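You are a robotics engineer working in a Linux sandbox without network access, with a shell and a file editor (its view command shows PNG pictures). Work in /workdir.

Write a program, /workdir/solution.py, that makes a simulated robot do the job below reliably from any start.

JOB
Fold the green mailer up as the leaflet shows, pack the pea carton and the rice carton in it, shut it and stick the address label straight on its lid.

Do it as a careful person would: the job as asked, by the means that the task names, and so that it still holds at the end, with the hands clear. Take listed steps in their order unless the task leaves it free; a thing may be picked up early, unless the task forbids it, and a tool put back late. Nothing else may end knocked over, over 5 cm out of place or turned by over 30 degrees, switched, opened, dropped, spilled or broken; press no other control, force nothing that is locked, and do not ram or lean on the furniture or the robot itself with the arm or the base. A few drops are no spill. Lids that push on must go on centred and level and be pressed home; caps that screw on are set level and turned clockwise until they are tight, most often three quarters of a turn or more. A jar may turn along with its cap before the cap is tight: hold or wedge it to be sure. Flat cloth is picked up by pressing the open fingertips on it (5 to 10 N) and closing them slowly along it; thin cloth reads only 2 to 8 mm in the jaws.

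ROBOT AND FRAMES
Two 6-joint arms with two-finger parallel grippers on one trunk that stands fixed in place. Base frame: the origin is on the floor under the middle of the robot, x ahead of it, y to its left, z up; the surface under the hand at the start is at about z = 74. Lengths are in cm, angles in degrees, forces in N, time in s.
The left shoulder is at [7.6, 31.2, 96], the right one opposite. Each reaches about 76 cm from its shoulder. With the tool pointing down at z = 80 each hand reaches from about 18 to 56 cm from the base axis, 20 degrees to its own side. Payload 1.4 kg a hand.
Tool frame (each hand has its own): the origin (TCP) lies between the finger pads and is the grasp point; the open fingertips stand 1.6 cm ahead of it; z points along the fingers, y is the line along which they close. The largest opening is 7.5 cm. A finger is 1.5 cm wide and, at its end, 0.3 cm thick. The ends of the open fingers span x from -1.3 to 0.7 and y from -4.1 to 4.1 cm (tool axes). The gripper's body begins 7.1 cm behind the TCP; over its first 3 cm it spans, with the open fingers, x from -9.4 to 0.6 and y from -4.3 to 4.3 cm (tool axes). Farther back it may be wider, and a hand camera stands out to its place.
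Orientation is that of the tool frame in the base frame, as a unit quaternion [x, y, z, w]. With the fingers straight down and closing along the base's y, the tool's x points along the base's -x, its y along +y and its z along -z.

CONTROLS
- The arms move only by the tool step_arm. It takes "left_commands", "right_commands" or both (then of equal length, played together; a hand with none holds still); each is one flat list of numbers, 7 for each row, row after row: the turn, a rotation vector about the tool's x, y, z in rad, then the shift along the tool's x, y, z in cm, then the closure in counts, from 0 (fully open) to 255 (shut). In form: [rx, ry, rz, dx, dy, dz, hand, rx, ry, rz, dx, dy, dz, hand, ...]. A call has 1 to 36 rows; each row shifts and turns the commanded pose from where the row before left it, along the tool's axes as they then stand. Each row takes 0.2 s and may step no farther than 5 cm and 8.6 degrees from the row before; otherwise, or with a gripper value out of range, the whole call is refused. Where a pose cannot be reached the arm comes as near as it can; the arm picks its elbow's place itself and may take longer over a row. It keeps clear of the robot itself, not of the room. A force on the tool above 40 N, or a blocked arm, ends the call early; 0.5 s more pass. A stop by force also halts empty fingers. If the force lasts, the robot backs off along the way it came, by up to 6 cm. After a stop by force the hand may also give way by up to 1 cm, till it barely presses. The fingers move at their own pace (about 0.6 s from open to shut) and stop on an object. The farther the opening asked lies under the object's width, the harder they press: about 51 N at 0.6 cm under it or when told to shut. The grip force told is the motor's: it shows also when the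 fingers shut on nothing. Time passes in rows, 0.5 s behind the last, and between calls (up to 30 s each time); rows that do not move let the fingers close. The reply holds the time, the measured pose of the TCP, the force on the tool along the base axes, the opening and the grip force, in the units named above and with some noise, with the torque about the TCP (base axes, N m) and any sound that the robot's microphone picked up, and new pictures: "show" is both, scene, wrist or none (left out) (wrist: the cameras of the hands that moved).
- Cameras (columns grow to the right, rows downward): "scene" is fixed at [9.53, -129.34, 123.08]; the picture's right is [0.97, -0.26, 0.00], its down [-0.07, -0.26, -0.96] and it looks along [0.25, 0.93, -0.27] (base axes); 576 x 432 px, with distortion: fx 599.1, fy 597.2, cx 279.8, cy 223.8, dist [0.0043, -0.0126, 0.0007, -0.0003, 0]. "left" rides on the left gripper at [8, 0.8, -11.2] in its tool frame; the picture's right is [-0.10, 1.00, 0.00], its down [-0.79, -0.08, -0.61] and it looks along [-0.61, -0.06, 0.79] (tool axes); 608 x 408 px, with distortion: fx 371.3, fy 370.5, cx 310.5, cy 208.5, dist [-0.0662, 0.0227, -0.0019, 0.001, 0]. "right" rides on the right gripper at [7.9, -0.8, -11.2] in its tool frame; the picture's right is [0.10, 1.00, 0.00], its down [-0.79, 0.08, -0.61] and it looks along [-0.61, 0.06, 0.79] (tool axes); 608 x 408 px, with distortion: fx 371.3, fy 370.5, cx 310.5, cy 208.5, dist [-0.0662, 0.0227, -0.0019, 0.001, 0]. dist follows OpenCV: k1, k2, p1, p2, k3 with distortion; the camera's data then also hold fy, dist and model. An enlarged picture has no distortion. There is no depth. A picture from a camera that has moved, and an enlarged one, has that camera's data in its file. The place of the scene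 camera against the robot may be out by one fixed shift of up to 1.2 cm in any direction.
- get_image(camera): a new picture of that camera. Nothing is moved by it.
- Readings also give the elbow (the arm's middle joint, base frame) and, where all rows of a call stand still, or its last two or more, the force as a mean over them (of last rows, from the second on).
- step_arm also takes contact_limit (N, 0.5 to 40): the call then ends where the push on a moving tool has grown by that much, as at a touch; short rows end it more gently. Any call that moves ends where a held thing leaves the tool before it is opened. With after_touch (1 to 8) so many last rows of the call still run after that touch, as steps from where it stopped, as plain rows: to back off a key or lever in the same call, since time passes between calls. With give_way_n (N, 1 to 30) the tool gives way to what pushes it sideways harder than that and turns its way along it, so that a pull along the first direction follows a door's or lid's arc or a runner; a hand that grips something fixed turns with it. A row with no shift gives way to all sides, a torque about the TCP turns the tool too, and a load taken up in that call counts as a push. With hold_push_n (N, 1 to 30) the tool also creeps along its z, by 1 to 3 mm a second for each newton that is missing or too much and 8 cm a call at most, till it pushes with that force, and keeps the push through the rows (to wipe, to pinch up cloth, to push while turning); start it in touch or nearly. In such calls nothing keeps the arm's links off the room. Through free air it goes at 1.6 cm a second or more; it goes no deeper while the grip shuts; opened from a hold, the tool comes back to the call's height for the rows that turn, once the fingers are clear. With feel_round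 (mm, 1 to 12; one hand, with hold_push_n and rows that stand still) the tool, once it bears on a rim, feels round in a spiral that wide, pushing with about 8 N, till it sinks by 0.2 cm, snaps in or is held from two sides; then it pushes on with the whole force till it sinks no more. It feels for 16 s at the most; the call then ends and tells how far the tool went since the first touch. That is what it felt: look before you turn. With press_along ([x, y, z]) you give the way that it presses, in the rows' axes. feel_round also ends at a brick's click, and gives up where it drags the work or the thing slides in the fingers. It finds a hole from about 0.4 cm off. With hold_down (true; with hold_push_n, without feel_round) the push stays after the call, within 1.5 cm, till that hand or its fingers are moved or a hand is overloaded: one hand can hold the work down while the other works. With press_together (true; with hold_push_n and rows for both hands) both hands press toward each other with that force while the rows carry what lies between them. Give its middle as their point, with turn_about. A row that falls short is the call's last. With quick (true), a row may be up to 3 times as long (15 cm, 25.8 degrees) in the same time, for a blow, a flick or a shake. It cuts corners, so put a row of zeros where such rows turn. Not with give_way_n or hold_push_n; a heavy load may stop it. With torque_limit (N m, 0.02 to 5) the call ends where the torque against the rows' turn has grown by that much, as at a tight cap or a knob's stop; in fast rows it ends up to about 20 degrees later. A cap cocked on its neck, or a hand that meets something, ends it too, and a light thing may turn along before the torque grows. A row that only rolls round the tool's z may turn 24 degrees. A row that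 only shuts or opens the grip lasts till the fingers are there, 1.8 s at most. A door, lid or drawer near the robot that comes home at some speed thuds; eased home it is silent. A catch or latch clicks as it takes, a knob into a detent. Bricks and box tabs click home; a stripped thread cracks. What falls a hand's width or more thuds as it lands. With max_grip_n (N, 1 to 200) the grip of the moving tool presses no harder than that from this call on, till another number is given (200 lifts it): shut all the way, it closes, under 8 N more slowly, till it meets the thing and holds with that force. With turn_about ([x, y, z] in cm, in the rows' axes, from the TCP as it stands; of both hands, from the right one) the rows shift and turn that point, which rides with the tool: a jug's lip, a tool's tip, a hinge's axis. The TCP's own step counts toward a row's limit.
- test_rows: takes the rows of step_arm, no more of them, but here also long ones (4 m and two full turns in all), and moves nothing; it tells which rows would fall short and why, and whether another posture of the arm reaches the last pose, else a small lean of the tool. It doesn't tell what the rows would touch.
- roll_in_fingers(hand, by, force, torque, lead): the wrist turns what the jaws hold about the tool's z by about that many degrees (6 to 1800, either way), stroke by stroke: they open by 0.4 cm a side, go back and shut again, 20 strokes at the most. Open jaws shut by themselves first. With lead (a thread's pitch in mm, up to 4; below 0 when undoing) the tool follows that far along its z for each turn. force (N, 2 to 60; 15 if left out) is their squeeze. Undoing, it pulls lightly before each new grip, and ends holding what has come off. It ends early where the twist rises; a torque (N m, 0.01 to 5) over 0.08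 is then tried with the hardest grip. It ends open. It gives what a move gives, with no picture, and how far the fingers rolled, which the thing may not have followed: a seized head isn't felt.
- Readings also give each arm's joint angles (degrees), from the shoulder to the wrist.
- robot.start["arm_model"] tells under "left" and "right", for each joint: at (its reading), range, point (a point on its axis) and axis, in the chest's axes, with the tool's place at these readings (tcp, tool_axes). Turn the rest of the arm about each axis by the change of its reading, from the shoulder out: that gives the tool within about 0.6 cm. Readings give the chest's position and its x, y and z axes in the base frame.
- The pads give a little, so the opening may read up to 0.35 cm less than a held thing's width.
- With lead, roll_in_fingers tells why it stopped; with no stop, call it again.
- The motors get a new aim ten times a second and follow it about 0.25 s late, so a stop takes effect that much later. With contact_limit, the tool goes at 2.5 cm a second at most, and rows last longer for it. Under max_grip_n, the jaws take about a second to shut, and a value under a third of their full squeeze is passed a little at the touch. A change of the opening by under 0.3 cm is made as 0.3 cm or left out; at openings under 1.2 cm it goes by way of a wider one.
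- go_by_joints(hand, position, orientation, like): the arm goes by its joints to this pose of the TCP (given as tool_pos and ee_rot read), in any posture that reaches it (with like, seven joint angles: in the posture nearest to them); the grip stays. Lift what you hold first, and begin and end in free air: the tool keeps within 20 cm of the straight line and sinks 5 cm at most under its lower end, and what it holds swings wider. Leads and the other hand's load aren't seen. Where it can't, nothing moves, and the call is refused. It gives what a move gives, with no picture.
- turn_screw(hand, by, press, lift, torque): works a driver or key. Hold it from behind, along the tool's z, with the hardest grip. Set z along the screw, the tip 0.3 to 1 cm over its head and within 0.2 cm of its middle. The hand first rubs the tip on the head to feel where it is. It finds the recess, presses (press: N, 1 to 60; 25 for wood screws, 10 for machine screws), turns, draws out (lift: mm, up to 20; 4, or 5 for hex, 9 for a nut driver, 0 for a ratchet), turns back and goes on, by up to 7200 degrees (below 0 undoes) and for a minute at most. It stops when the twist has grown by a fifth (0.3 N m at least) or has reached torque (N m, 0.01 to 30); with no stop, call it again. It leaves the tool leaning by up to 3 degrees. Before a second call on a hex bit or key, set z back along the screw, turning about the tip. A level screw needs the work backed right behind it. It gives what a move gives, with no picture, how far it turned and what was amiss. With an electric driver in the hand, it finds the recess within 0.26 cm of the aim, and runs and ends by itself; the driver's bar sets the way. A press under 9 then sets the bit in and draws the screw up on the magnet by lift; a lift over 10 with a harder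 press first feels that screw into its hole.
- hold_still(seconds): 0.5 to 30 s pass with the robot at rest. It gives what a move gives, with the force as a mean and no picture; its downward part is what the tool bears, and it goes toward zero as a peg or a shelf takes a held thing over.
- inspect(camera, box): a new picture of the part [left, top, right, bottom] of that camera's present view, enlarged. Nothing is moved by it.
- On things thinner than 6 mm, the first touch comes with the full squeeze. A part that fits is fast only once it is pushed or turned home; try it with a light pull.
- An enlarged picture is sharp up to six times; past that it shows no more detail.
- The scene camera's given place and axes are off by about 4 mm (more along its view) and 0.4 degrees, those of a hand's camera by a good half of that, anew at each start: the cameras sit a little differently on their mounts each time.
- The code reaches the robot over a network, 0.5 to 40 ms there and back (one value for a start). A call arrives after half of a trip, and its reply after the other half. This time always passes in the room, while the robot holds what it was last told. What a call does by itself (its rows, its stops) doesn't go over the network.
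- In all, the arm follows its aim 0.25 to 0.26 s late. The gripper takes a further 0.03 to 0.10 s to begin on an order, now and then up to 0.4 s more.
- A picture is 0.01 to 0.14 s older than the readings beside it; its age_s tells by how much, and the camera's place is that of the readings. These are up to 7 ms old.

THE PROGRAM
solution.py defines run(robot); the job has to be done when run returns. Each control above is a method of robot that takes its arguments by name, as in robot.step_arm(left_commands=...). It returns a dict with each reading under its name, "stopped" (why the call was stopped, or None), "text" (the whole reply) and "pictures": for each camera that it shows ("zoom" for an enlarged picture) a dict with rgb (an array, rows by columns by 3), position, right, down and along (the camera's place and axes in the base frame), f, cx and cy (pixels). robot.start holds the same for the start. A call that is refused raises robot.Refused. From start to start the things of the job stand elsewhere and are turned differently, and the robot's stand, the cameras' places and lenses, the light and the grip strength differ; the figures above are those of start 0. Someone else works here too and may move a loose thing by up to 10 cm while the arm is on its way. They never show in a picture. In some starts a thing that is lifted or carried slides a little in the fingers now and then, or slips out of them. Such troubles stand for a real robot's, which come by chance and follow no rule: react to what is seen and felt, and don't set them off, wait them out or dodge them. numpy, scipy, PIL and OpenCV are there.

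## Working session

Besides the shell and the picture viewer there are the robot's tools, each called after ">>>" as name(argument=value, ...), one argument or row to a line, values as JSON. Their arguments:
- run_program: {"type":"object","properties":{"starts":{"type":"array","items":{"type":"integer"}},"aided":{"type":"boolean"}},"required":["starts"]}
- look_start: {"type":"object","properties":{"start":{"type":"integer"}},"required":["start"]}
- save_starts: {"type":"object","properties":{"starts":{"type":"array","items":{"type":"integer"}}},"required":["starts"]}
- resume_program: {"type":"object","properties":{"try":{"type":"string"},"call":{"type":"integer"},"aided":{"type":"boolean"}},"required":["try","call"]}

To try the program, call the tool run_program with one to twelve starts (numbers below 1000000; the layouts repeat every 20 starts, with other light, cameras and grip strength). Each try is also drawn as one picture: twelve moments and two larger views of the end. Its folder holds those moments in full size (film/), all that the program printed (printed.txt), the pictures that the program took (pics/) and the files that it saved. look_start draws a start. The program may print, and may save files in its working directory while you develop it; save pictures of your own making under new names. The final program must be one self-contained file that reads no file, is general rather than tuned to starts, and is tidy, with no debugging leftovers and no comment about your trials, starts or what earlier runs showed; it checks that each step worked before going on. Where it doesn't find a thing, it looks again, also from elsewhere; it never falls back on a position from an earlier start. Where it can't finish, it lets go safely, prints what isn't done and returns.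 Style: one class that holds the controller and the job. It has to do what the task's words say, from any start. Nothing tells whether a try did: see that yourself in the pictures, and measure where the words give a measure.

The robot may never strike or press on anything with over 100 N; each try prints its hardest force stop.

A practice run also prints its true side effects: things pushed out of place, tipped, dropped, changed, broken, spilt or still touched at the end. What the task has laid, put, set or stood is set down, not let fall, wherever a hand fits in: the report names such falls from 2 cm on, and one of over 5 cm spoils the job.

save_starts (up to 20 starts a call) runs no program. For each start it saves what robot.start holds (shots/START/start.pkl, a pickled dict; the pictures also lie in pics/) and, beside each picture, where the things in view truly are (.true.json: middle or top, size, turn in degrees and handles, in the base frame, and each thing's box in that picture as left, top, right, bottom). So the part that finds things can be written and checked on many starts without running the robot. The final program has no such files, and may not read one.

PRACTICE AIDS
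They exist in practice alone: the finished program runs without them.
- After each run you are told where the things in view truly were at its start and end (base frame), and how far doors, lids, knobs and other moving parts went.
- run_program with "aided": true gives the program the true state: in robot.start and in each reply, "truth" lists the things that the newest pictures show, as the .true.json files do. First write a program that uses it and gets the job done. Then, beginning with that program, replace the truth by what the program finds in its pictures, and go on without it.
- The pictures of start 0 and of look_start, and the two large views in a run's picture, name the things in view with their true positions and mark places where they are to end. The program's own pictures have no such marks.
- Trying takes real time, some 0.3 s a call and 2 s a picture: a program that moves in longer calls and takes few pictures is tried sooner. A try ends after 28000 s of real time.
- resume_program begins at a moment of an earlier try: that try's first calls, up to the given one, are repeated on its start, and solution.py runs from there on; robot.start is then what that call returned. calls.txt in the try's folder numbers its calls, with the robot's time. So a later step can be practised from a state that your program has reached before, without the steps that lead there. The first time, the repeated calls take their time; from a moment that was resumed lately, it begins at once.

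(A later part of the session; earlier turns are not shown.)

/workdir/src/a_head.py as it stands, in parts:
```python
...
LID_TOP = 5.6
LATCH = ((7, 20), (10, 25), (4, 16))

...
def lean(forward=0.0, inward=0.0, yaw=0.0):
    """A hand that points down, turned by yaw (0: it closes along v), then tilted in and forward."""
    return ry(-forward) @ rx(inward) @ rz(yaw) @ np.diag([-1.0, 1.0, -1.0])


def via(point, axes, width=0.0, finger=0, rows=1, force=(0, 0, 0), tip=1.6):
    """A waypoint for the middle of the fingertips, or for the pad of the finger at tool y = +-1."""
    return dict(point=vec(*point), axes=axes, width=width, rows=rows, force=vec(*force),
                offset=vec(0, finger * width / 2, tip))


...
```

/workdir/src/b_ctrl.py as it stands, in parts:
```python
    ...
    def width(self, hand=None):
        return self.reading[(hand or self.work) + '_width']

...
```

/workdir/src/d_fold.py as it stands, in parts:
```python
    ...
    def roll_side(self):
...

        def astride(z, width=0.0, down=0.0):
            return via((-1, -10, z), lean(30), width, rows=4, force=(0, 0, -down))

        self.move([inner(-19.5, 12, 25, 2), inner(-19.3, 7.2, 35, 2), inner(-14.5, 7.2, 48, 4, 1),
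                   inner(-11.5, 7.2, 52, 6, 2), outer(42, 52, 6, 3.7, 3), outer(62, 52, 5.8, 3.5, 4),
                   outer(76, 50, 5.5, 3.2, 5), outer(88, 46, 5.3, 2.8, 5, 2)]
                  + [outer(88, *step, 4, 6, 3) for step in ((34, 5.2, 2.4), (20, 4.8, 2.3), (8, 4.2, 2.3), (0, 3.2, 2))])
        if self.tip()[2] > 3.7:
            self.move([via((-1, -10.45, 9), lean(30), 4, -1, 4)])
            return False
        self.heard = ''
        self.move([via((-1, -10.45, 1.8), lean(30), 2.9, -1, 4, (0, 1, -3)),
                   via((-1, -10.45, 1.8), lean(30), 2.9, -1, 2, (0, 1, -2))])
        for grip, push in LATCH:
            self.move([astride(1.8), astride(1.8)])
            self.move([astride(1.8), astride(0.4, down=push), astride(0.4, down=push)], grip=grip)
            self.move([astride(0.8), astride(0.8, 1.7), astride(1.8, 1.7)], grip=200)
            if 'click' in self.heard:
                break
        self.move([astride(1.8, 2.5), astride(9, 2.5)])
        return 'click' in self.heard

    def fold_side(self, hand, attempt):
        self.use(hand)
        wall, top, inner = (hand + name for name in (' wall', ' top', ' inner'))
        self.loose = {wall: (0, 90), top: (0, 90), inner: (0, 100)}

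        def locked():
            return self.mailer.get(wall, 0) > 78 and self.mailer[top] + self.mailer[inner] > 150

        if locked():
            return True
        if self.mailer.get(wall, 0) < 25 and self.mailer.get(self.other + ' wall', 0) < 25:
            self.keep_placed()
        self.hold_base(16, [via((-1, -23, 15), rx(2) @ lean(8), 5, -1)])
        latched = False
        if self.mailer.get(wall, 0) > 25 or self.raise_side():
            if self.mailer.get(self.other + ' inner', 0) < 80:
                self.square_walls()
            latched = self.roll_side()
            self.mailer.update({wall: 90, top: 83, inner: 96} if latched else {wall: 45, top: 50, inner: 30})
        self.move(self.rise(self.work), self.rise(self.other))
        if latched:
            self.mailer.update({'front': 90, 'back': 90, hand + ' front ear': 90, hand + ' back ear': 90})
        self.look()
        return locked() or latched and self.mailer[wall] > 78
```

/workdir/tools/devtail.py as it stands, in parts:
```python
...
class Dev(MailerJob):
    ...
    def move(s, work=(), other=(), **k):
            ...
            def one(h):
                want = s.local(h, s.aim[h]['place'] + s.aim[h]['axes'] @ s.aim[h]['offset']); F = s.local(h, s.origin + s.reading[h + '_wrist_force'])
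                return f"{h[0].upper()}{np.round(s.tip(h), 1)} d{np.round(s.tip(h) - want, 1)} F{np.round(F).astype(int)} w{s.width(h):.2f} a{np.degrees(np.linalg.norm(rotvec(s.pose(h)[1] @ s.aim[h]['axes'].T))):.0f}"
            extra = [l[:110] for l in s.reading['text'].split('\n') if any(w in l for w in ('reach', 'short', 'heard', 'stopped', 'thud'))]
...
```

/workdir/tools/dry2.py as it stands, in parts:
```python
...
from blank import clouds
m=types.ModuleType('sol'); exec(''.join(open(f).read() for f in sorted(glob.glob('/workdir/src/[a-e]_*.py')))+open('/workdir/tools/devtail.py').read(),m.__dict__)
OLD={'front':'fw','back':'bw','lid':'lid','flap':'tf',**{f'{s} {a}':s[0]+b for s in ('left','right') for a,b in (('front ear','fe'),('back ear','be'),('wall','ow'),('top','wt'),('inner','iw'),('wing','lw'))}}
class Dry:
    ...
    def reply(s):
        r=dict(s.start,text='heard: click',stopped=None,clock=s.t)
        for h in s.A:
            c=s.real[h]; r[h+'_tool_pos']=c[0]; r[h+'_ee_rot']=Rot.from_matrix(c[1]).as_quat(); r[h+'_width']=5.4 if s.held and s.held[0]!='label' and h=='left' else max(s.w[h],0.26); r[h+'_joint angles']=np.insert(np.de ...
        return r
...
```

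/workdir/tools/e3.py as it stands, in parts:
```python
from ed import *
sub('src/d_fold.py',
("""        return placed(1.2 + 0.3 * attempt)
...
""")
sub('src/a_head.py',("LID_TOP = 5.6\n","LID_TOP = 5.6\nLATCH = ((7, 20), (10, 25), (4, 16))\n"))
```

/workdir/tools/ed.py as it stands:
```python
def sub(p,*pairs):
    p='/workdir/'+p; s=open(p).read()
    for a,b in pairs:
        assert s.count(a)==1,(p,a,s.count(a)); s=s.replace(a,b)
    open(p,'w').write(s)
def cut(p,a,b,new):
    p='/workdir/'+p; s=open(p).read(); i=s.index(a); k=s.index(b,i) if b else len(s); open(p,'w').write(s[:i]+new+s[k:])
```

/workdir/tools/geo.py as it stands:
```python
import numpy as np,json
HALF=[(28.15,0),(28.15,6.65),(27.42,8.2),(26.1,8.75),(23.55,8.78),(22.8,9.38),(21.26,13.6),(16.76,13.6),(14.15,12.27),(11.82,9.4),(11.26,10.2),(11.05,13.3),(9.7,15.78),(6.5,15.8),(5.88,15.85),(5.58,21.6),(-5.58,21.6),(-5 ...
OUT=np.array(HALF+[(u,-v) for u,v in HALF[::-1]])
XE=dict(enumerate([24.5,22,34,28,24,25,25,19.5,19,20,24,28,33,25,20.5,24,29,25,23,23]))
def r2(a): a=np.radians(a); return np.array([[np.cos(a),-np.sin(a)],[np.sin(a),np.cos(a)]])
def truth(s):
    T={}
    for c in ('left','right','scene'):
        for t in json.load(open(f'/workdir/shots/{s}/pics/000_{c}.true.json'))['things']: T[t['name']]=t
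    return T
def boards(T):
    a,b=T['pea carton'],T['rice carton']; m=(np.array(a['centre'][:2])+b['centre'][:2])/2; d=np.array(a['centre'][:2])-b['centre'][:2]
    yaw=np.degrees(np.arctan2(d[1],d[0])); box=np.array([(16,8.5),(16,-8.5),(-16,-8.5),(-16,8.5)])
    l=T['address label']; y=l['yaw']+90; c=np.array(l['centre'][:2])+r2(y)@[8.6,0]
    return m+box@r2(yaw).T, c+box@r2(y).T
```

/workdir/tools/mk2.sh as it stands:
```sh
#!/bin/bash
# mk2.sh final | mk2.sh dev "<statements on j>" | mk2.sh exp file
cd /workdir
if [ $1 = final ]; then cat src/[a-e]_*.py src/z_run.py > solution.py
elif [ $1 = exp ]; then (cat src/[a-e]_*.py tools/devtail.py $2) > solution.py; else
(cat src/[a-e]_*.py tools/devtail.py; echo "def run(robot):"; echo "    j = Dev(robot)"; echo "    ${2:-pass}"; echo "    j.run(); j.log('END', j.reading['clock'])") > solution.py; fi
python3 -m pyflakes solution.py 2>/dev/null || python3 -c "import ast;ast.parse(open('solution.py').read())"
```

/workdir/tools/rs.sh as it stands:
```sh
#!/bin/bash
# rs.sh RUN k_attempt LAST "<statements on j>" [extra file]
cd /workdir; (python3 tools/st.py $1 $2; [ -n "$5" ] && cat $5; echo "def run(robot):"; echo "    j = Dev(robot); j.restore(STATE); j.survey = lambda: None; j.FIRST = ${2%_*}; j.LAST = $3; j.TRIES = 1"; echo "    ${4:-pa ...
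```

View /workdir/runs/074_start114/sheet0.jpg

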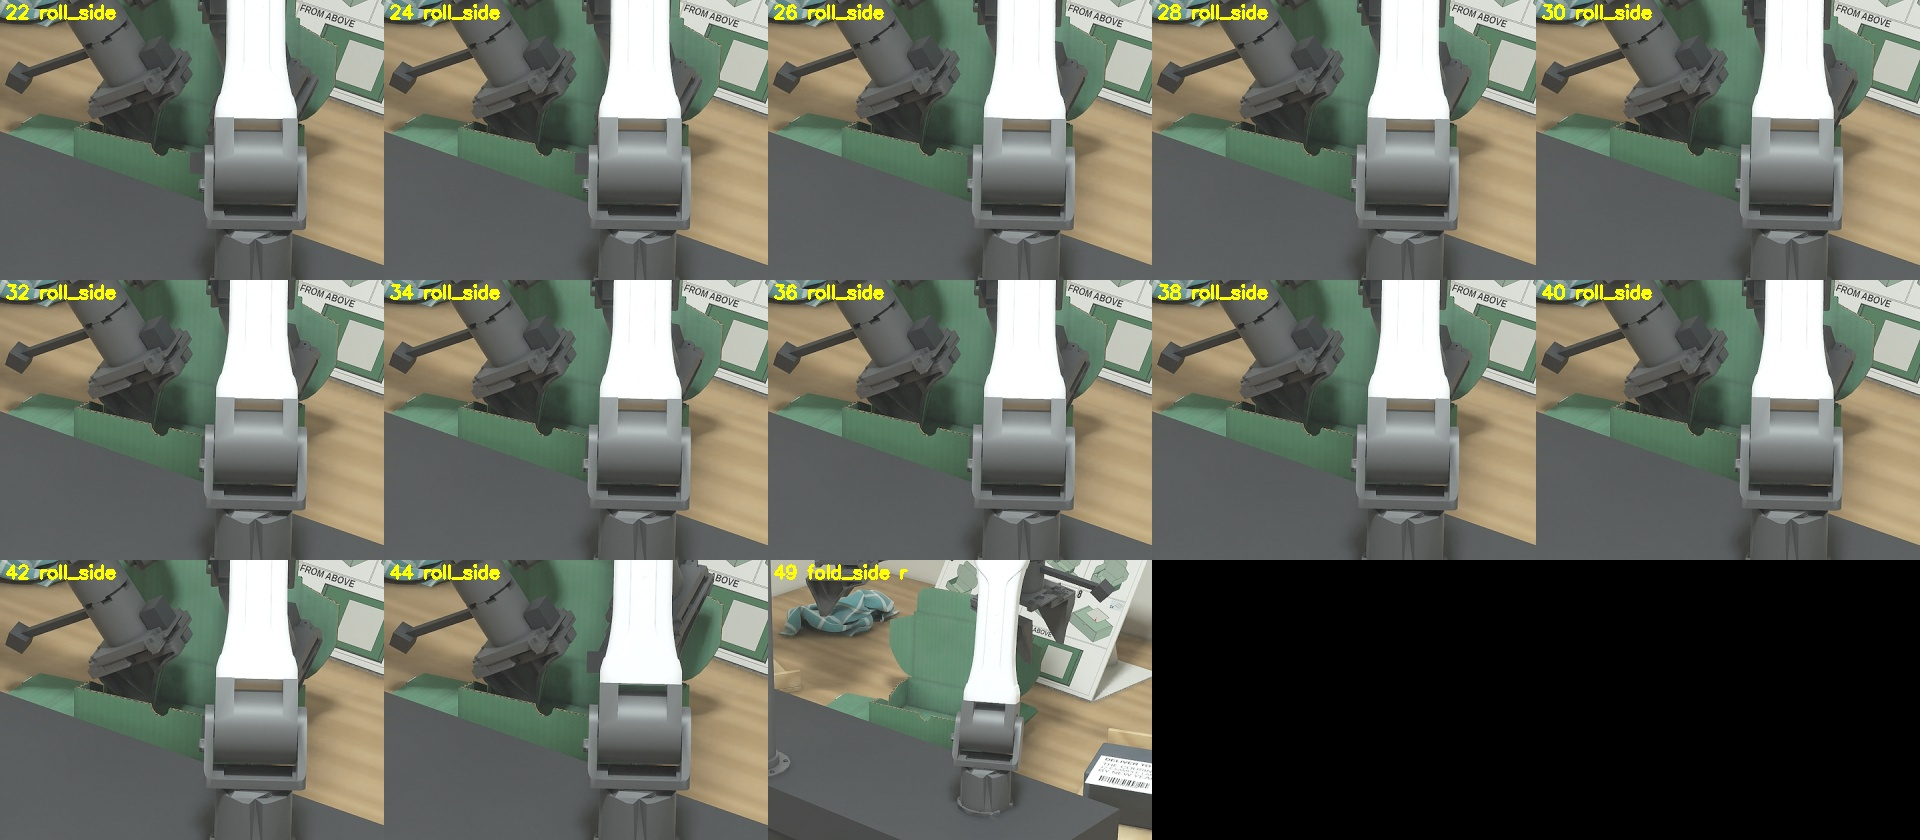

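```bash
cd /workdir/tools; python3 - <<'E'
from ed import *
cut('src/d_fold.py',"        self.heard = ''\n","    def fold_side","""        self.heard = ''
        self.move([via((-1, -10.45, 1.8), lean(30), 2.9, -1, 4, (0, 1, -3)),
                   via((-1, -10.45, 1.8), lean(30), 2.9, -1, 2, (0, 1, -2))])
        for grip, push in LATCH:
            self.move([astride(1.9), astride(1.9), astride(1.9)], grip=grip)
            self.move([astride(0.4, down=push), astride(0.4, down=push)])
            self.move([astride(0.8), astride(0.8, 1.9), astride(1.9, 1.9)], grip=200)
            if 'click' in self.heard:
                break
        self.move([astride(1.9, 2.5), astride(9, 2.5)])
        return 'click' in self.heard

""")
sub('src/a_head.py',("LATCH = ((7, 20), (10, 25), (4, 16))","LATCH = ((6, 20), (3, 18), (10, 25))"))
sub('tools/devtail.py',("w{s.width(h):.2f} a{","w{s.width(h):.2f}g{s.reading[h + '_grasp_force']:.0f} a{"))
E
cat lg.sh; ./rs.sh 072_start114 6_0 6 "j.keep_placed=lambda:None; j.SNAP={'roll_side'}"
```

```text
#!/bin/bash
# lg.sh run from to : log lines of calls from..to
awk -v a=$2 -v b=$3 '{n=substr($1,2)+0} n>=a && n<=b' /workdir/runs/$1/log.txt | sed 's/  */ /g; s/\[ /[/g; s/\. / /g; s/\.\]/]/g; s/ w0.00//g; s/(the readings.*//' | cut -c1-${4:-210}168
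```

>>> resume_program(
  try="072_start114",
  call=168,
  aided=true,
)

```text
start 114: the program ran to its end; ended at 438 s after 43 calls; force stops 0; side effects: none; picture: runs/075_start114/film.png
truly, at the start (base frame, cm): green mailer middle [36.1, 15.1, 74.1], turned -122.0 degrees; pea carton middle [40.0, 56.7, 76.3], turned 157.0 degrees; green mailer inside top [36.4, 14.9, 74.3], turned -122.0 degrees; rice carton middle [35.1, 46.8, 76.3], turned 150.0 degrees; address label middle [31.7, -35.3, 82.4], turned -71.0 degrees; label feeder middle [35.2, -34.1, 78.6], turned -71.0 degrees; parcel label board middle [39.8, -32.5, 75.9], turned -71.0 degrees; green mailer left front ear middle [35.4, 30.5, 74.1], turned to -0.0 degrees (shut 90.0, open 0.0); green mailer front wall middle [28.6, 19.8, 74.1], turned to 0.0 degrees (shut 90.0, open 0.0); green mailer left outer wall middle [42.9, 26.2, 74.1], turned to 0.0 degrees (shut 90.0, open 0.0); green mailer left wall top middle [44.5, 28.7, 74.1], turned to 0.0 degrees (shut 90.0, open 0.0); green mailer left inner wall middle [46.1, 31.2, 74.1], turned to 0.0 degrees (shut 90.0, open 0.0); green mailer right front ear middle [22.0, 9.0, 74.1], turned to -0.0 degrees (shut 90.0, open 0.0); parcel goods board middle [37.5, 51.7, 75.9], turned 154.0 degrees; green mailer left back ear middle [50.1, 21.3, 74.1], turned to 0.0 degrees (shut 90.0, open 0.0); green mailer right outer wall middle [29.2, 4.1, 74.1], turned to 0.0 degrees (shut 90.0, open 0.0)
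truly, at the end (base frame, cm): green mailer middle [40.5, 4.5, 74.1], turned -79.0 degrees; pea carton middle [40.0, 56.7, 76.3], turned 157.0 degrees; green mailer inside top [40.9, 4.5, 74.3], turned -79.0 degrees; rice carton middle [35.1, 46.8, 76.3], turned 150.0 degrees; address label middle [31.7, -35.3, 82.4], turned -71.0 degrees; green mailer left lid wing middle [44.8, 16.6, 85.6], turned to 2.6 degrees (shut 90.0, open 0.0); green mailer right lid wing middle [48.9, -5.3, 85.6], turned to 1.4 degrees (shut 90.0, open 0.0); green mailer right wall top middle [42.4, -5.4, 79.5], turned to 80.0 degrees (shut 90.0, open 0.0); green mailer right front ear middle [39.1, -6.0, 76.6], turned to 89.6 degrees (shut 90.0, open 0.0); green mailer right outer wall middle [42.4, -5.7, 76.8], turned to 89.6 degrees (shut 90.0, open 0.0); green mailer right inner wall middle [42.3, -5.0, 77.0], turned to 99.1 degrees (shut 90.0, open 0.0); green mailer left front ear middle [35.4, 13.7, 76.6], turned to 89.0 degrees (shut 90.0, open 0.0); green mailer left inner wall middle [37.0, 23.1, 74.2], turned to 0.1 degrees (shut 90.0, open 0.0); green mailer left wall top middle [37.6, 20.2, 74.2], turned to -0.1 degrees (shut 90.0, open 0.0); green mailer left back ear middle [42.1, 15.0, 76.8], turned to 88.2 degrees (shut 90.0, open 0.0); green mailer right back ear middle [45.8, -4.7, 76.8], turned to 89.5 degrees (shut 90.0, open 0.0)
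truly, parts that move: green mailer left front ear turns from 90 (shut) to 0 (open) degrees: -0 at the start, -0 to 89.2 on the way, 89 at the end; green mailer front wall turns from 90 (shut) to 0 (open) degrees: 0 at the start, 0 to 92.2 on the way, 91.4 at the end; green mailer left outer wall turns from 90 (shut) to 0 (open) degrees: 0 at the start, 0 to 0.4 on the way, 0.3 at the end; green mailer left wall top turns from 90 (shut) to 0 (open) degrees: 0 at the start, -0.1 to 0 on the way, -0.1 at the end; green mailer left inner wall turns from 90 (shut) to 0 (open) degrees: 0 at the start, 0 to 0.1 on the way, 0.1 at the end; green mailer right front ear turns from 90 (shut) to 0 (open) degrees: -0 at the start, -0 to 90 on the way, 89.6 at the end; green mailer left back ear turns from 90 (shut) to 0 (open) degrees: 0 at the start, 0 to 88.4 on the way, 88.2 at the end; green mailer right outer wall turns from 90 (shut) to 0 (open) degrees: 0 at the start, 0 to 90.4 on the way, 89.6 at the end
```

```bash
cd /workdir/tools; ./lg.sh 075_start114 20 50 200
```

```text
[20] square_walls R[-0.2 -22 14.7] d[-0.2 0 -0.3] F[-3 -1 -1] w4.99g0 a1
[21] roll_side R[-1.1 -9.9 1.8] d[-0.1 0.7 -0.2] F[-3 -6 5] w3.04g2 a1
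[22] SNAP roll_side fw=91 bw=88 lbe=88 lfe=89 lG=3? rbe=90 rfe=90 rw=90 rt=99 ri=53 | 40.5 4.5 11
[23] roll_side R[-0.9 -10.2 1.9] d[0.1 0.3 0.1] F[-1 -1 1] w2.96g1 a1
[24] SNAP roll_side fw=91 bw=88 lbe=88 lfe=89 lG=3? rbe=89 rfe=90 rw=89 rt=92 ri=62 | 40.5 4.5 11
[25] roll_side R[-0.7 -9.3 2 ] d[0.3 0.7 0.1] F[3 4 0] w2.22g8 a2
[26] SNAP roll_side fw=91 bw=88 lbe=88 lfe=89 lG=3? rbe=89 rfe=90 rw=89 rt=90 ri=72 | 40.5 4.5 11
[27] roll_side R[-1.1 -9.3 0.4] d[-0.1 0.7 0 ] F[-2 1 16] w2.07g9 a2
[28] SNAP roll_side fw=91 bw=88 lbe=88 lfe=89 lG=3? rbe=89 rfe=90 rw=89 rt=82 ri=85 | 40.5 4.5 11
[29] roll_side R[-0.7 -10.1 1.9] d[0.3 -0.1 0 ] F[-2 -1 -1] w1.91g0 a0
[30] SNAP roll_side fw=91 bw=88 lbe=88 lfe=89 lG=3? rbe=90 rfe=90 rw=90 rt=69 ri=109 | 40.5 4.5 11
[31] roll_side R[-0.7 -9.9 2 ] d[0.3 0.1 0.1] F[1 1 1] w0.90g22 a1
[32] SNAP roll_side fw=91 bw=87 lbe=88 lfe=89 lG=3? rbe=90 rfe=90 rw=90 rt=70 ri=110 | 40.5 4.5 11
[33] roll_side R[-1 -9.8 1.4] d[-0 0.2 1 ] F[-4 -2 25] w0.90g23 a1 heard: click, click
[34] SNAP roll_side fw=91 bw=87 lbe=88 lfe=89 lG=3? rbe=90 rfe=90 rw=90 rt=80 ri=100 | 40.5 4.5 11
[35] roll_side R[-0.5 -10 2 ] d[0.5 0 0.1] F[5 3 -4] w1.91g0 a1
[36] SNAP roll_side fw=91 bw=88 lbe=88 lfe=89 lG=3? rbe=90 rfe=90 rw=90 rt=80 ri=99 | 40.5 4.5 11
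[37] roll_side R[-0.7 -10.2 9 ] d[0.3 -0.2 -0 ] F[1 0 -2] w2.50g0 a0
[38] SNAP roll_side fw=91 bw=88 lbe=88 lfe=89 lG=3? rbe=90 rfe=90 rw=90 rt=80 ri=99 | 40.5 4.5 11
[39] fold_side L[-0.7 -4.2 12.6] d[0.1 0.2 0 ] F[2 1 -3]g36 a0 R[-0.6 -10.3 12.6] d[0.1 -0.1 -0 ] F[0 0 -2] w2.50g0 a0
[40] park.both L[-2.9 -18.9 19.1] d[0.1 0.1 0.1] F[-3 -1 -4] w7.49g0 a0 R[-3 -18.9 19 ] d[-0 0.1 -0 ] F[1 0 -1] w7.49g0 a0
[43] LOOK True err 0.42 -0.06 -0.1 rw=89 rt=86 ri=96 b=0 || true fw=91? bw=88? lbe=88 lfe=89 lG=3 rbe=90 rfe=90 rw=90 rt=80 ri=99 | 40.5 4.5 11
[43] DONE fold_side r fw=91? bw=88? lbe=88 lfe=89 lG=3 rbe=90 rfe=90 rw=90 rt=80 ri=99 | 40.5 4.5 11
[43] END 438.4
```

```bash
cd /workdir/tools; python3 - <<'E'
from ed import *
cut('src/d_fold.py',"        self.heard = ''\n","    def fold_side","""        self.heard = ''
        self.move([via((-1, -10.45, 1.8), lean(30), 2.9, -1, 4, (0, 1, -3)),
                   via((-1, -10.45, 1.8), lean(30), 2.9, -1, 2, (0, 1, -2)), astride(1.8, rows=4), astride(1.8)])
        # Squeezed lightly, the pads slide down the outer wall and drag the inner one's tabs into their slots.
        shut = self.width()
        for squeeze in (0.1, 0.2, 0.03, 0.14):
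            if 'click' in self.heard:
                break
            self.move([astride(1.8, 1.7, rows=1), astride(1.8, 1.7), astride(1.8, shut - squeeze, rows=1),
                       astride(1.8, shut - squeeze)])
            self.move([astride(0.5, shut - squeeze, 20), astride(0.5, shut - squeeze, 20),
                       astride(1.2, shut - squeeze)])
        self.move([astride(1.2, 2.5, rows=1), astride(1.5, 2.5), astride(9, 2.5)])
        return 'click' in self.heard

""")
sub('src/d_fold.py',("""        def astride(z, width=0.0, down=0.0):
            return via((-1, -10, z), lean(30), width, rows=4, force=(0, 0, -down))""","""        def astride(z, width=0.0, down=0.0, rows=3):
            return via((-1, -10, z), lean(30), width, rows=rows, force=(0, 0, -down))"""))
sub('src/a_head.py',("LATCH = ((6, 20), (3, 18), (10, 25))\n",""))
E
sed -i 's/s\/ w0.00\/\/g;/s\/ w0.00g[0-9]*\/\/g;/' lg.sh; ./rs.sh 072_start114 6_0 7 "j.keep_placed=lambda:None; j.SNAP={'roll_side'}"
```

```text
168
```

>>> resume_program(
  try="072_start114",
  call=168,
  aided=true,
)

```text
start 114: the program ran to its end; ended at 489 s after 67 calls; force stops 0; side effects: none; picture: runs/076_start114/film.png
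truly, at the start (base frame, cm): green mailer middle [36.1, 15.1, 74.1], turned -122.0 degrees; pea carton middle [40.0, 56.7, 76.3], turned 157.0 degrees; green mailer inside top [36.4, 14.9, 74.3], turned -122.0 degrees; rice carton middle [35.1, 46.8, 76.3], turned 150.0 degrees; address label middle [31.7, -35.3, 82.4], turned -71.0 degrees; label feeder middle [35.2, -34.1, 78.6], turned -71.0 degrees; parcel label board middle [39.8, -32.5, 75.9], turned -71.0 degrees; green mailer left front ear middle [35.4, 30.5, 74.1], turned to -0.0 degrees (shut 90.0, open 0.0); green mailer front wall middle [28.6, 19.8, 74.1], turned to 0.0 degrees (shut 90.0, open 0.0); green mailer left outer wall middle [42.9, 26.2, 74.1], turned to 0.0 degrees (shut 90.0, open 0.0); green mailer left wall top middle [44.5, 28.7, 74.1], turned to 0.0 degrees (shut 90.0, open 0.0); green mailer left inner wall middle [46.1, 31.2, 74.1], turned to 0.0 degrees (shut 90.0, open 0.0); green mailer right front ear middle [22.0, 9.0, 74.1], turned to -0.0 degrees (shut 90.0, open 0.0); parcel goods board middle [37.5, 51.7, 75.9], turned 154.0 degrees; green mailer left back ear middle [50.1, 21.3, 74.1], turned to 0.0 degrees (shut 90.0, open 0.0); green mailer right outer wall middle [29.2, 4.1, 74.1], turned to 0.0 degrees (shut 90.0, open 0.0)
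truly, at the end (base frame, cm): green mailer middle [40.7, 4.5, 74.1], turned -79.0 degrees; pea carton middle [40.0, 56.7, 76.3], turned 157.0 degrees; green mailer inside top [41.1, 4.6, 74.3], turned -79.0 degrees; rice carton middle [35.1, 46.8, 76.3], turned 150.0 degrees; address label middle [31.7, -35.3, 82.4], turned -71.0 degrees; green mailer left lid wing middle [44.5, 16.6, 85.6], turned to 2.5 degrees (shut 90.0, open 0.0); green mailer right lid wing middle [48.9, -5.2, 85.6], turned to 1.4 degrees (shut 90.0, open 0.0); green mailer right wall top middle [42.6, -5.3, 79.5], turned to 84.0 degrees (shut 90.0, open 0.0); green mailer left wall top middle [38.7, 14.3, 79.5], turned to 86.3 degrees (shut 90.0, open 0.0); green mailer right front ear middle [39.3, -6.0, 76.6], turned to 89.5 degrees (shut 90.0, open 0.0); green mailer right outer wall middle [42.7, -5.7, 76.8], turned to 89.5 degrees (shut 90.0, open 0.0); green mailer right inner wall middle [42.6, -5.0, 76.9], turned to 95.2 degrees (shut 90.0, open 0.0); green mailer left outer wall middle [38.7, 14.6, 76.8], turned to 89.5 degrees (shut 90.0, open 0.0); green mailer left inner wall middle [38.8, 13.9, 76.9], turned to 92.9 degrees (shut 90.0, open 0.0); green mailer left front ear middle [35.4, 13.6, 76.6], turned to 89.5 degrees (shut 90.0, open 0.0); green mailer tuck flap middle [46.7, 5.7, 93.7], turned to -0.0 degrees (shut 90.0, open 0.0)
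truly, parts that move: green mailer left front ear turns from 90 (shut) to 0 (open) degrees: -0 at the start, -0 to 90 on the way, 89.5 at the end; green mailer front wall turns from 90 (shut) to 0 (open) degrees: 0 at the start, 0 to 92.2 on the way, 90.7 at the end; green mailer left outer wall turns from 90 (shut) to 0 (open) degrees: 0 at the start, 0 to 90.5 on the way, 89.5 at the end; green mailer left wall top turns from 90 (shut) to 0 (open) degrees: 0 at the start, -0.5 to 99.5 on the way, 86.3 at the end; green mailer left inner wall turns from 90 (shut) to 0 (open) degrees: 0 at the start, -0.5 to 110.8 on the way, 92.9 at the end; green mailer right front ear turns from 90 (shut) to 0 (open) degrees: -0 at the start, -0 to 90 on the way, 89.5 at the end; green mailer left back ear turns from 90 (shut) to 0 (open) degrees: 0 at the start, 0 to 90 on the way, 89.5 at the end; green mailer right outer wall turns from 90 (shut) to 0 (open) degrees: 0 at the start, 0 to 90.4 on the way, 89.5 at the end
```

```bash
cd /workdir/tools; ./lg.sh 076_start114 20 90 170
```

```text
[20] square_walls R[-0.1 -22 14.8] d[-0.1 -0 -0.2] F[7 -1 0] w4.99g0 a0
[21] roll_side R[-1 -9.8 1.8] d[-0 0.8 -0.2] F[-2 -5 6] w3.24g2 a2
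[22] SNAP roll_side fw=91 bw=88 lbe=88 lfe=89 lG=3? rbe=90 rfe=90 rw=90 rt=99 ri=51 | 40.5 4.6 11
[24] move L[-0.6 -4.5 0.2] d[-0.1 -0.3 -0.1] F[-1 0 17] a1
[25] move R[-0.9 -9.9 1.8] d[0.1 0.1 -0 ] F[1 2 -1] w0.86g50 a0
[25] roll_side R[-0.9 -9.9 1.8] d[0.1 0.1 -0 ] F[1 2 -1] w0.86g50 a0
[26] SNAP roll_side fw=91 bw=88 lbe=88 lfe=89 lG=3? rbe=90 rfe=90 rw=90 rt=72 ri=108 | 40.7 4.5 11
[27] roll_side R[-1 -9.9 1.7] d[-0 0.1 -0.1] F[1 1 0] w0.94g11 a0
[28] SNAP roll_side fw=91 bw=88 lbe=88 lfe=89 lG=3? rbe=90 rfe=90 rw=90 rt=79 ri=101 | 40.7 4.5 11
[29] roll_side R[-1 -9.9 0.9] d[0 0.1 -0.3] F[-2 -1 1] w0.94g12 a0 heard: click, click
[30] SNAP roll_side fw=91 bw=88 lbe=88 lfe=89 lG=3? rbe=90 rfe=90 rw=90 rt=84 ri=96 | 40.7 4.5 11
[31] roll_side R[-0.9 -10 8.9] d[0.1 -0 -0.1] F[0 0 -4] w2.54g0 a0
[32] SNAP roll_side fw=91 bw=88 lbe=88 lfe=89 lG=3? rbe=90 rfe=90 rw=90 rt=84 ri=95 | 40.7 4.5 11
[33] fold_side L[-0.8 -4.6 12.2] d[-0.2 -0.1 -0.4] F[1 0 -3] a2 R[-0.9 -10.1 12.5] d[0 -0.1 -0.1] F[-1 0 -2] w2.54g0 a0
[34] park.both L[-3.1 -19 19 ] d[-0.1 0 0 ] F[0 1 -1] w7.49g0 a1 R[-3.1 -18.8 18.9] d[-0.1 0.2 -0.1] F[-4 -1 -3] w7.49g0 a1
[39] LOOK True err 0.31 -0.04 0.0 rw=89 rt=86 ri=96 b=0 || true fw=91? bw=88? lbe=88 lfe=89 lG=3 rbe=90? rfe=90 rw=90 rt=84 ri=95 | 40.7 4.5 11
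[39] DONE fold_side r fw=91? bw=88? lbe=88 lfe=89 lG=3 rbe=90? rfe=90 rw=90 rt=84 ri=95 | 40.7 4.5 11
[39] STEP 7 fold_side l 0 t 430.8 real 150
[40] hold_base L[-0.9 -23.1 15 ] d[0.1 -0.1 -0 ] F[-1 1 1] w4.95g0 a0 R[-0.4 -7.9 14 ] d[0.1 0.1 -0 ] F[-5 -2 1] a0
[41] hold_base.press R[-0.5 -4.2 2.3] d[0 0 0] F[-4 -2 3] a0
[42] hold_base.press R[-0.7 -4.2 0.5] d[-0.2 -0 0.2] F[-2 -2 18] a1
[43] raise_side L[-1.5 -21.2 0.1] d[-0.5 0.3 0.1] F[-1 -6 1] w5.03g3 a1
[44] raise_side L[-1.4 -20.2 3.7] d[-0.4 0.2 -0 ] F[3 -6 1] w5.03g4 a1
[45] raise_side L[-0.7 -23.5 5 ] d[0.3 -0 0 ] F[-4 1 2] w4.95g0 a0
[46] raise_side L[-1.1 -21.1 -0 ] d[-0.1 0.4 -0 ] F[-4 -8 -1] w5.03g3 a1
[47] raise_side L[-1.1 -20.1 3.8] d[-0.1 0.4 0.1] F[3 -6 1] w5.03g3 a1
[48] raise_side L[-1.2 -19 1.1] d[-0.2 0 -0.2] F[-1 -1 3] w4.95g0 a0
[49] raise_side L[-1.4 -17.1 2.6] d[-0.4 0.2 -0.1] F[1 -2 -4] w0.20g52 a1
[50] raise_side L[-1.4 -10.4 8 ] d[-0.4 -0.2 -0.5] F[0 -7 -2] w0.20g52 a1
[52] raise_side L[-1 -14.9 12.8] d[0 -0 0.1] F[0 0 -3] w4.06g0 a0
[53] roll_side L[-0.7 -10.2 2.2] d[0.3 0.4 0.2] F[-1 -7 7] w3.16g3 a1
[54] SNAP roll_side fw=91 bw=88? lbe=90 lfe=90 lw=90 lt=100 li=46 lG=3? rbe=90 rfe=90 rw=90 rt=84 ri=95 | 40.7 4.5 11
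[55] roll_side L[-0.5 -10 2.3] d[0.5 -0 0.5] F[2 3 1] w0.86g52 a1
[56] SNAP roll_side fw=91 bw=88? lbe=90 lfe=90 lw=90 lt=69 li=111 lG=3? rbe=90 rfe=90 rw=90 rt=84 ri=95 | 40.7 4.5 11
[57] roll_side L[-0.5 -10 2.2] d[0.5 -0 0.4] F[0 0 0] w0.90g10 a1
[58] SNAP roll_side fw=91 bw=88? lbe=90 lfe=90 lw=90 lt=69 li=111 lG=3? rbe=90 rfe=90 rw=90 rt=84 ri=95 | 40.7 4.5 11
[59] roll_side L[-0.7 -9.9 0.7] d[0.3 0.1 -0.5] F[1 1 -9] w0.94g11 a1 heard: click, click
[60] SNAP roll_side fw=91 bw=88? lbe=90 lfe=90 lw=90 lt=87 li=93 lG=3? rbe=90 rfe=90 rw=90 rt=84 ri=95 | 40.7 4.5 11
[61] roll_side L[-0.8 -10.1 9.2] d[0.2 -0.1 0.2] F[-1 1 -2] w2.54g0 a1
[62] SNAP roll_side fw=91 bw=88? lbe=90? lfe=90 lw=90 lt=86 li=93 rbe=90 rfe=90 rw=90 rt=84 ri=95 | 40.7 4.5 11
[63] fold_side L[-0.6 -10.3 12.7] d[0.2 -0.1 0.1] F[1 0 -4] w2.54g0 a0 R[-0.8 -4.1 12.5] d[-0.1 0.1 -0.1] F[1 -1 -4] a0
[64] park.both L[-2.9 -19 19.3] d[0.1 -0 0.3] F[-1 1 -1] w7.49g0 a1 R[-2.9 -19 19 ] d[0.1 -0 -0 ] F[0 1 -3] w7.49g0 a0
[67] LOOK True err 0.30 -0.06 0.1 lw=89 lt=90 li=97 b=0 || true fw=91? bw=88? lbe=90? lfe=90 lw=90 lt=86 li=93 rbe=90? rfe=90 rw=90 rt=84 ri=95 | 40.7 4.5 11
[67] DONE fold_side l fw=91? bw=88? lbe=90? lfe=90 lw=90 lt=86 li=93 rbe=90? rfe=90 rw=90 rt=84 ri=95 | 40.7 4.5 11
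[67] END 489.0
```

```bash
cd /workdir; grep -n "^23\b" runs/076_start114/calls.txt | cut -c1-250; sed -n '191,192p' runs/076_start114/calls.txt | cut -c1-300; sed -i "s/r\[h+'_width'\]=5.4/r[h+'_grasp_force']=0; r[h+'_width']=5.4/" tools/dry2.py; (timeout 200 python3 tools/dry2.py 2 2>&1 | cut -c1-170 | tail -30); tools/mk2.sh dev "j.TRIES=2"
```

```text
23:23 19.5 s step_arm
191 411.4 s step_arm
192 412.9 s step_arm
 place_blank/drag:856 left turn -3.5 deg
 fold_ears r/hold_base:1079 right turn -11.0 deg
 fold_ears r/fold_ears:1103 right turn -13.8 deg
 fold_ears l/fold_ears:1106 left turn -6.4 deg
 fold_side r/square_walls:1169 touch 1.2 body-body; right turn -7.6 deg
 pack p/pack:1305 left turn -4.9 deg
 pack p/pack:1314 left turn -5.5 deg
 pack p/pack:1317 left turn -5.2 deg
 pack p/pack:1319 left turn -4.8 deg
 crease_wings/both:386 right turn -5.9 deg
 fold_wing r/hold_carton:1353 right turn -7.9 deg
 fold_wing r/fold_wing:1367 right turn -7.6 deg
 fold_wing r/fold_wing:1372 right turn -3.7 deg
 crease_flap/hold_carton:1353 right turn -9.1 deg
 crease_flap/crease_flap:1390 right turn -8.2 deg
 stick_label/peel_label:1442 right turn -5.6 deg
 stick_label/stick_label:1508 left turn -7.3 deg
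t 627 at 42.9 -12.3
```

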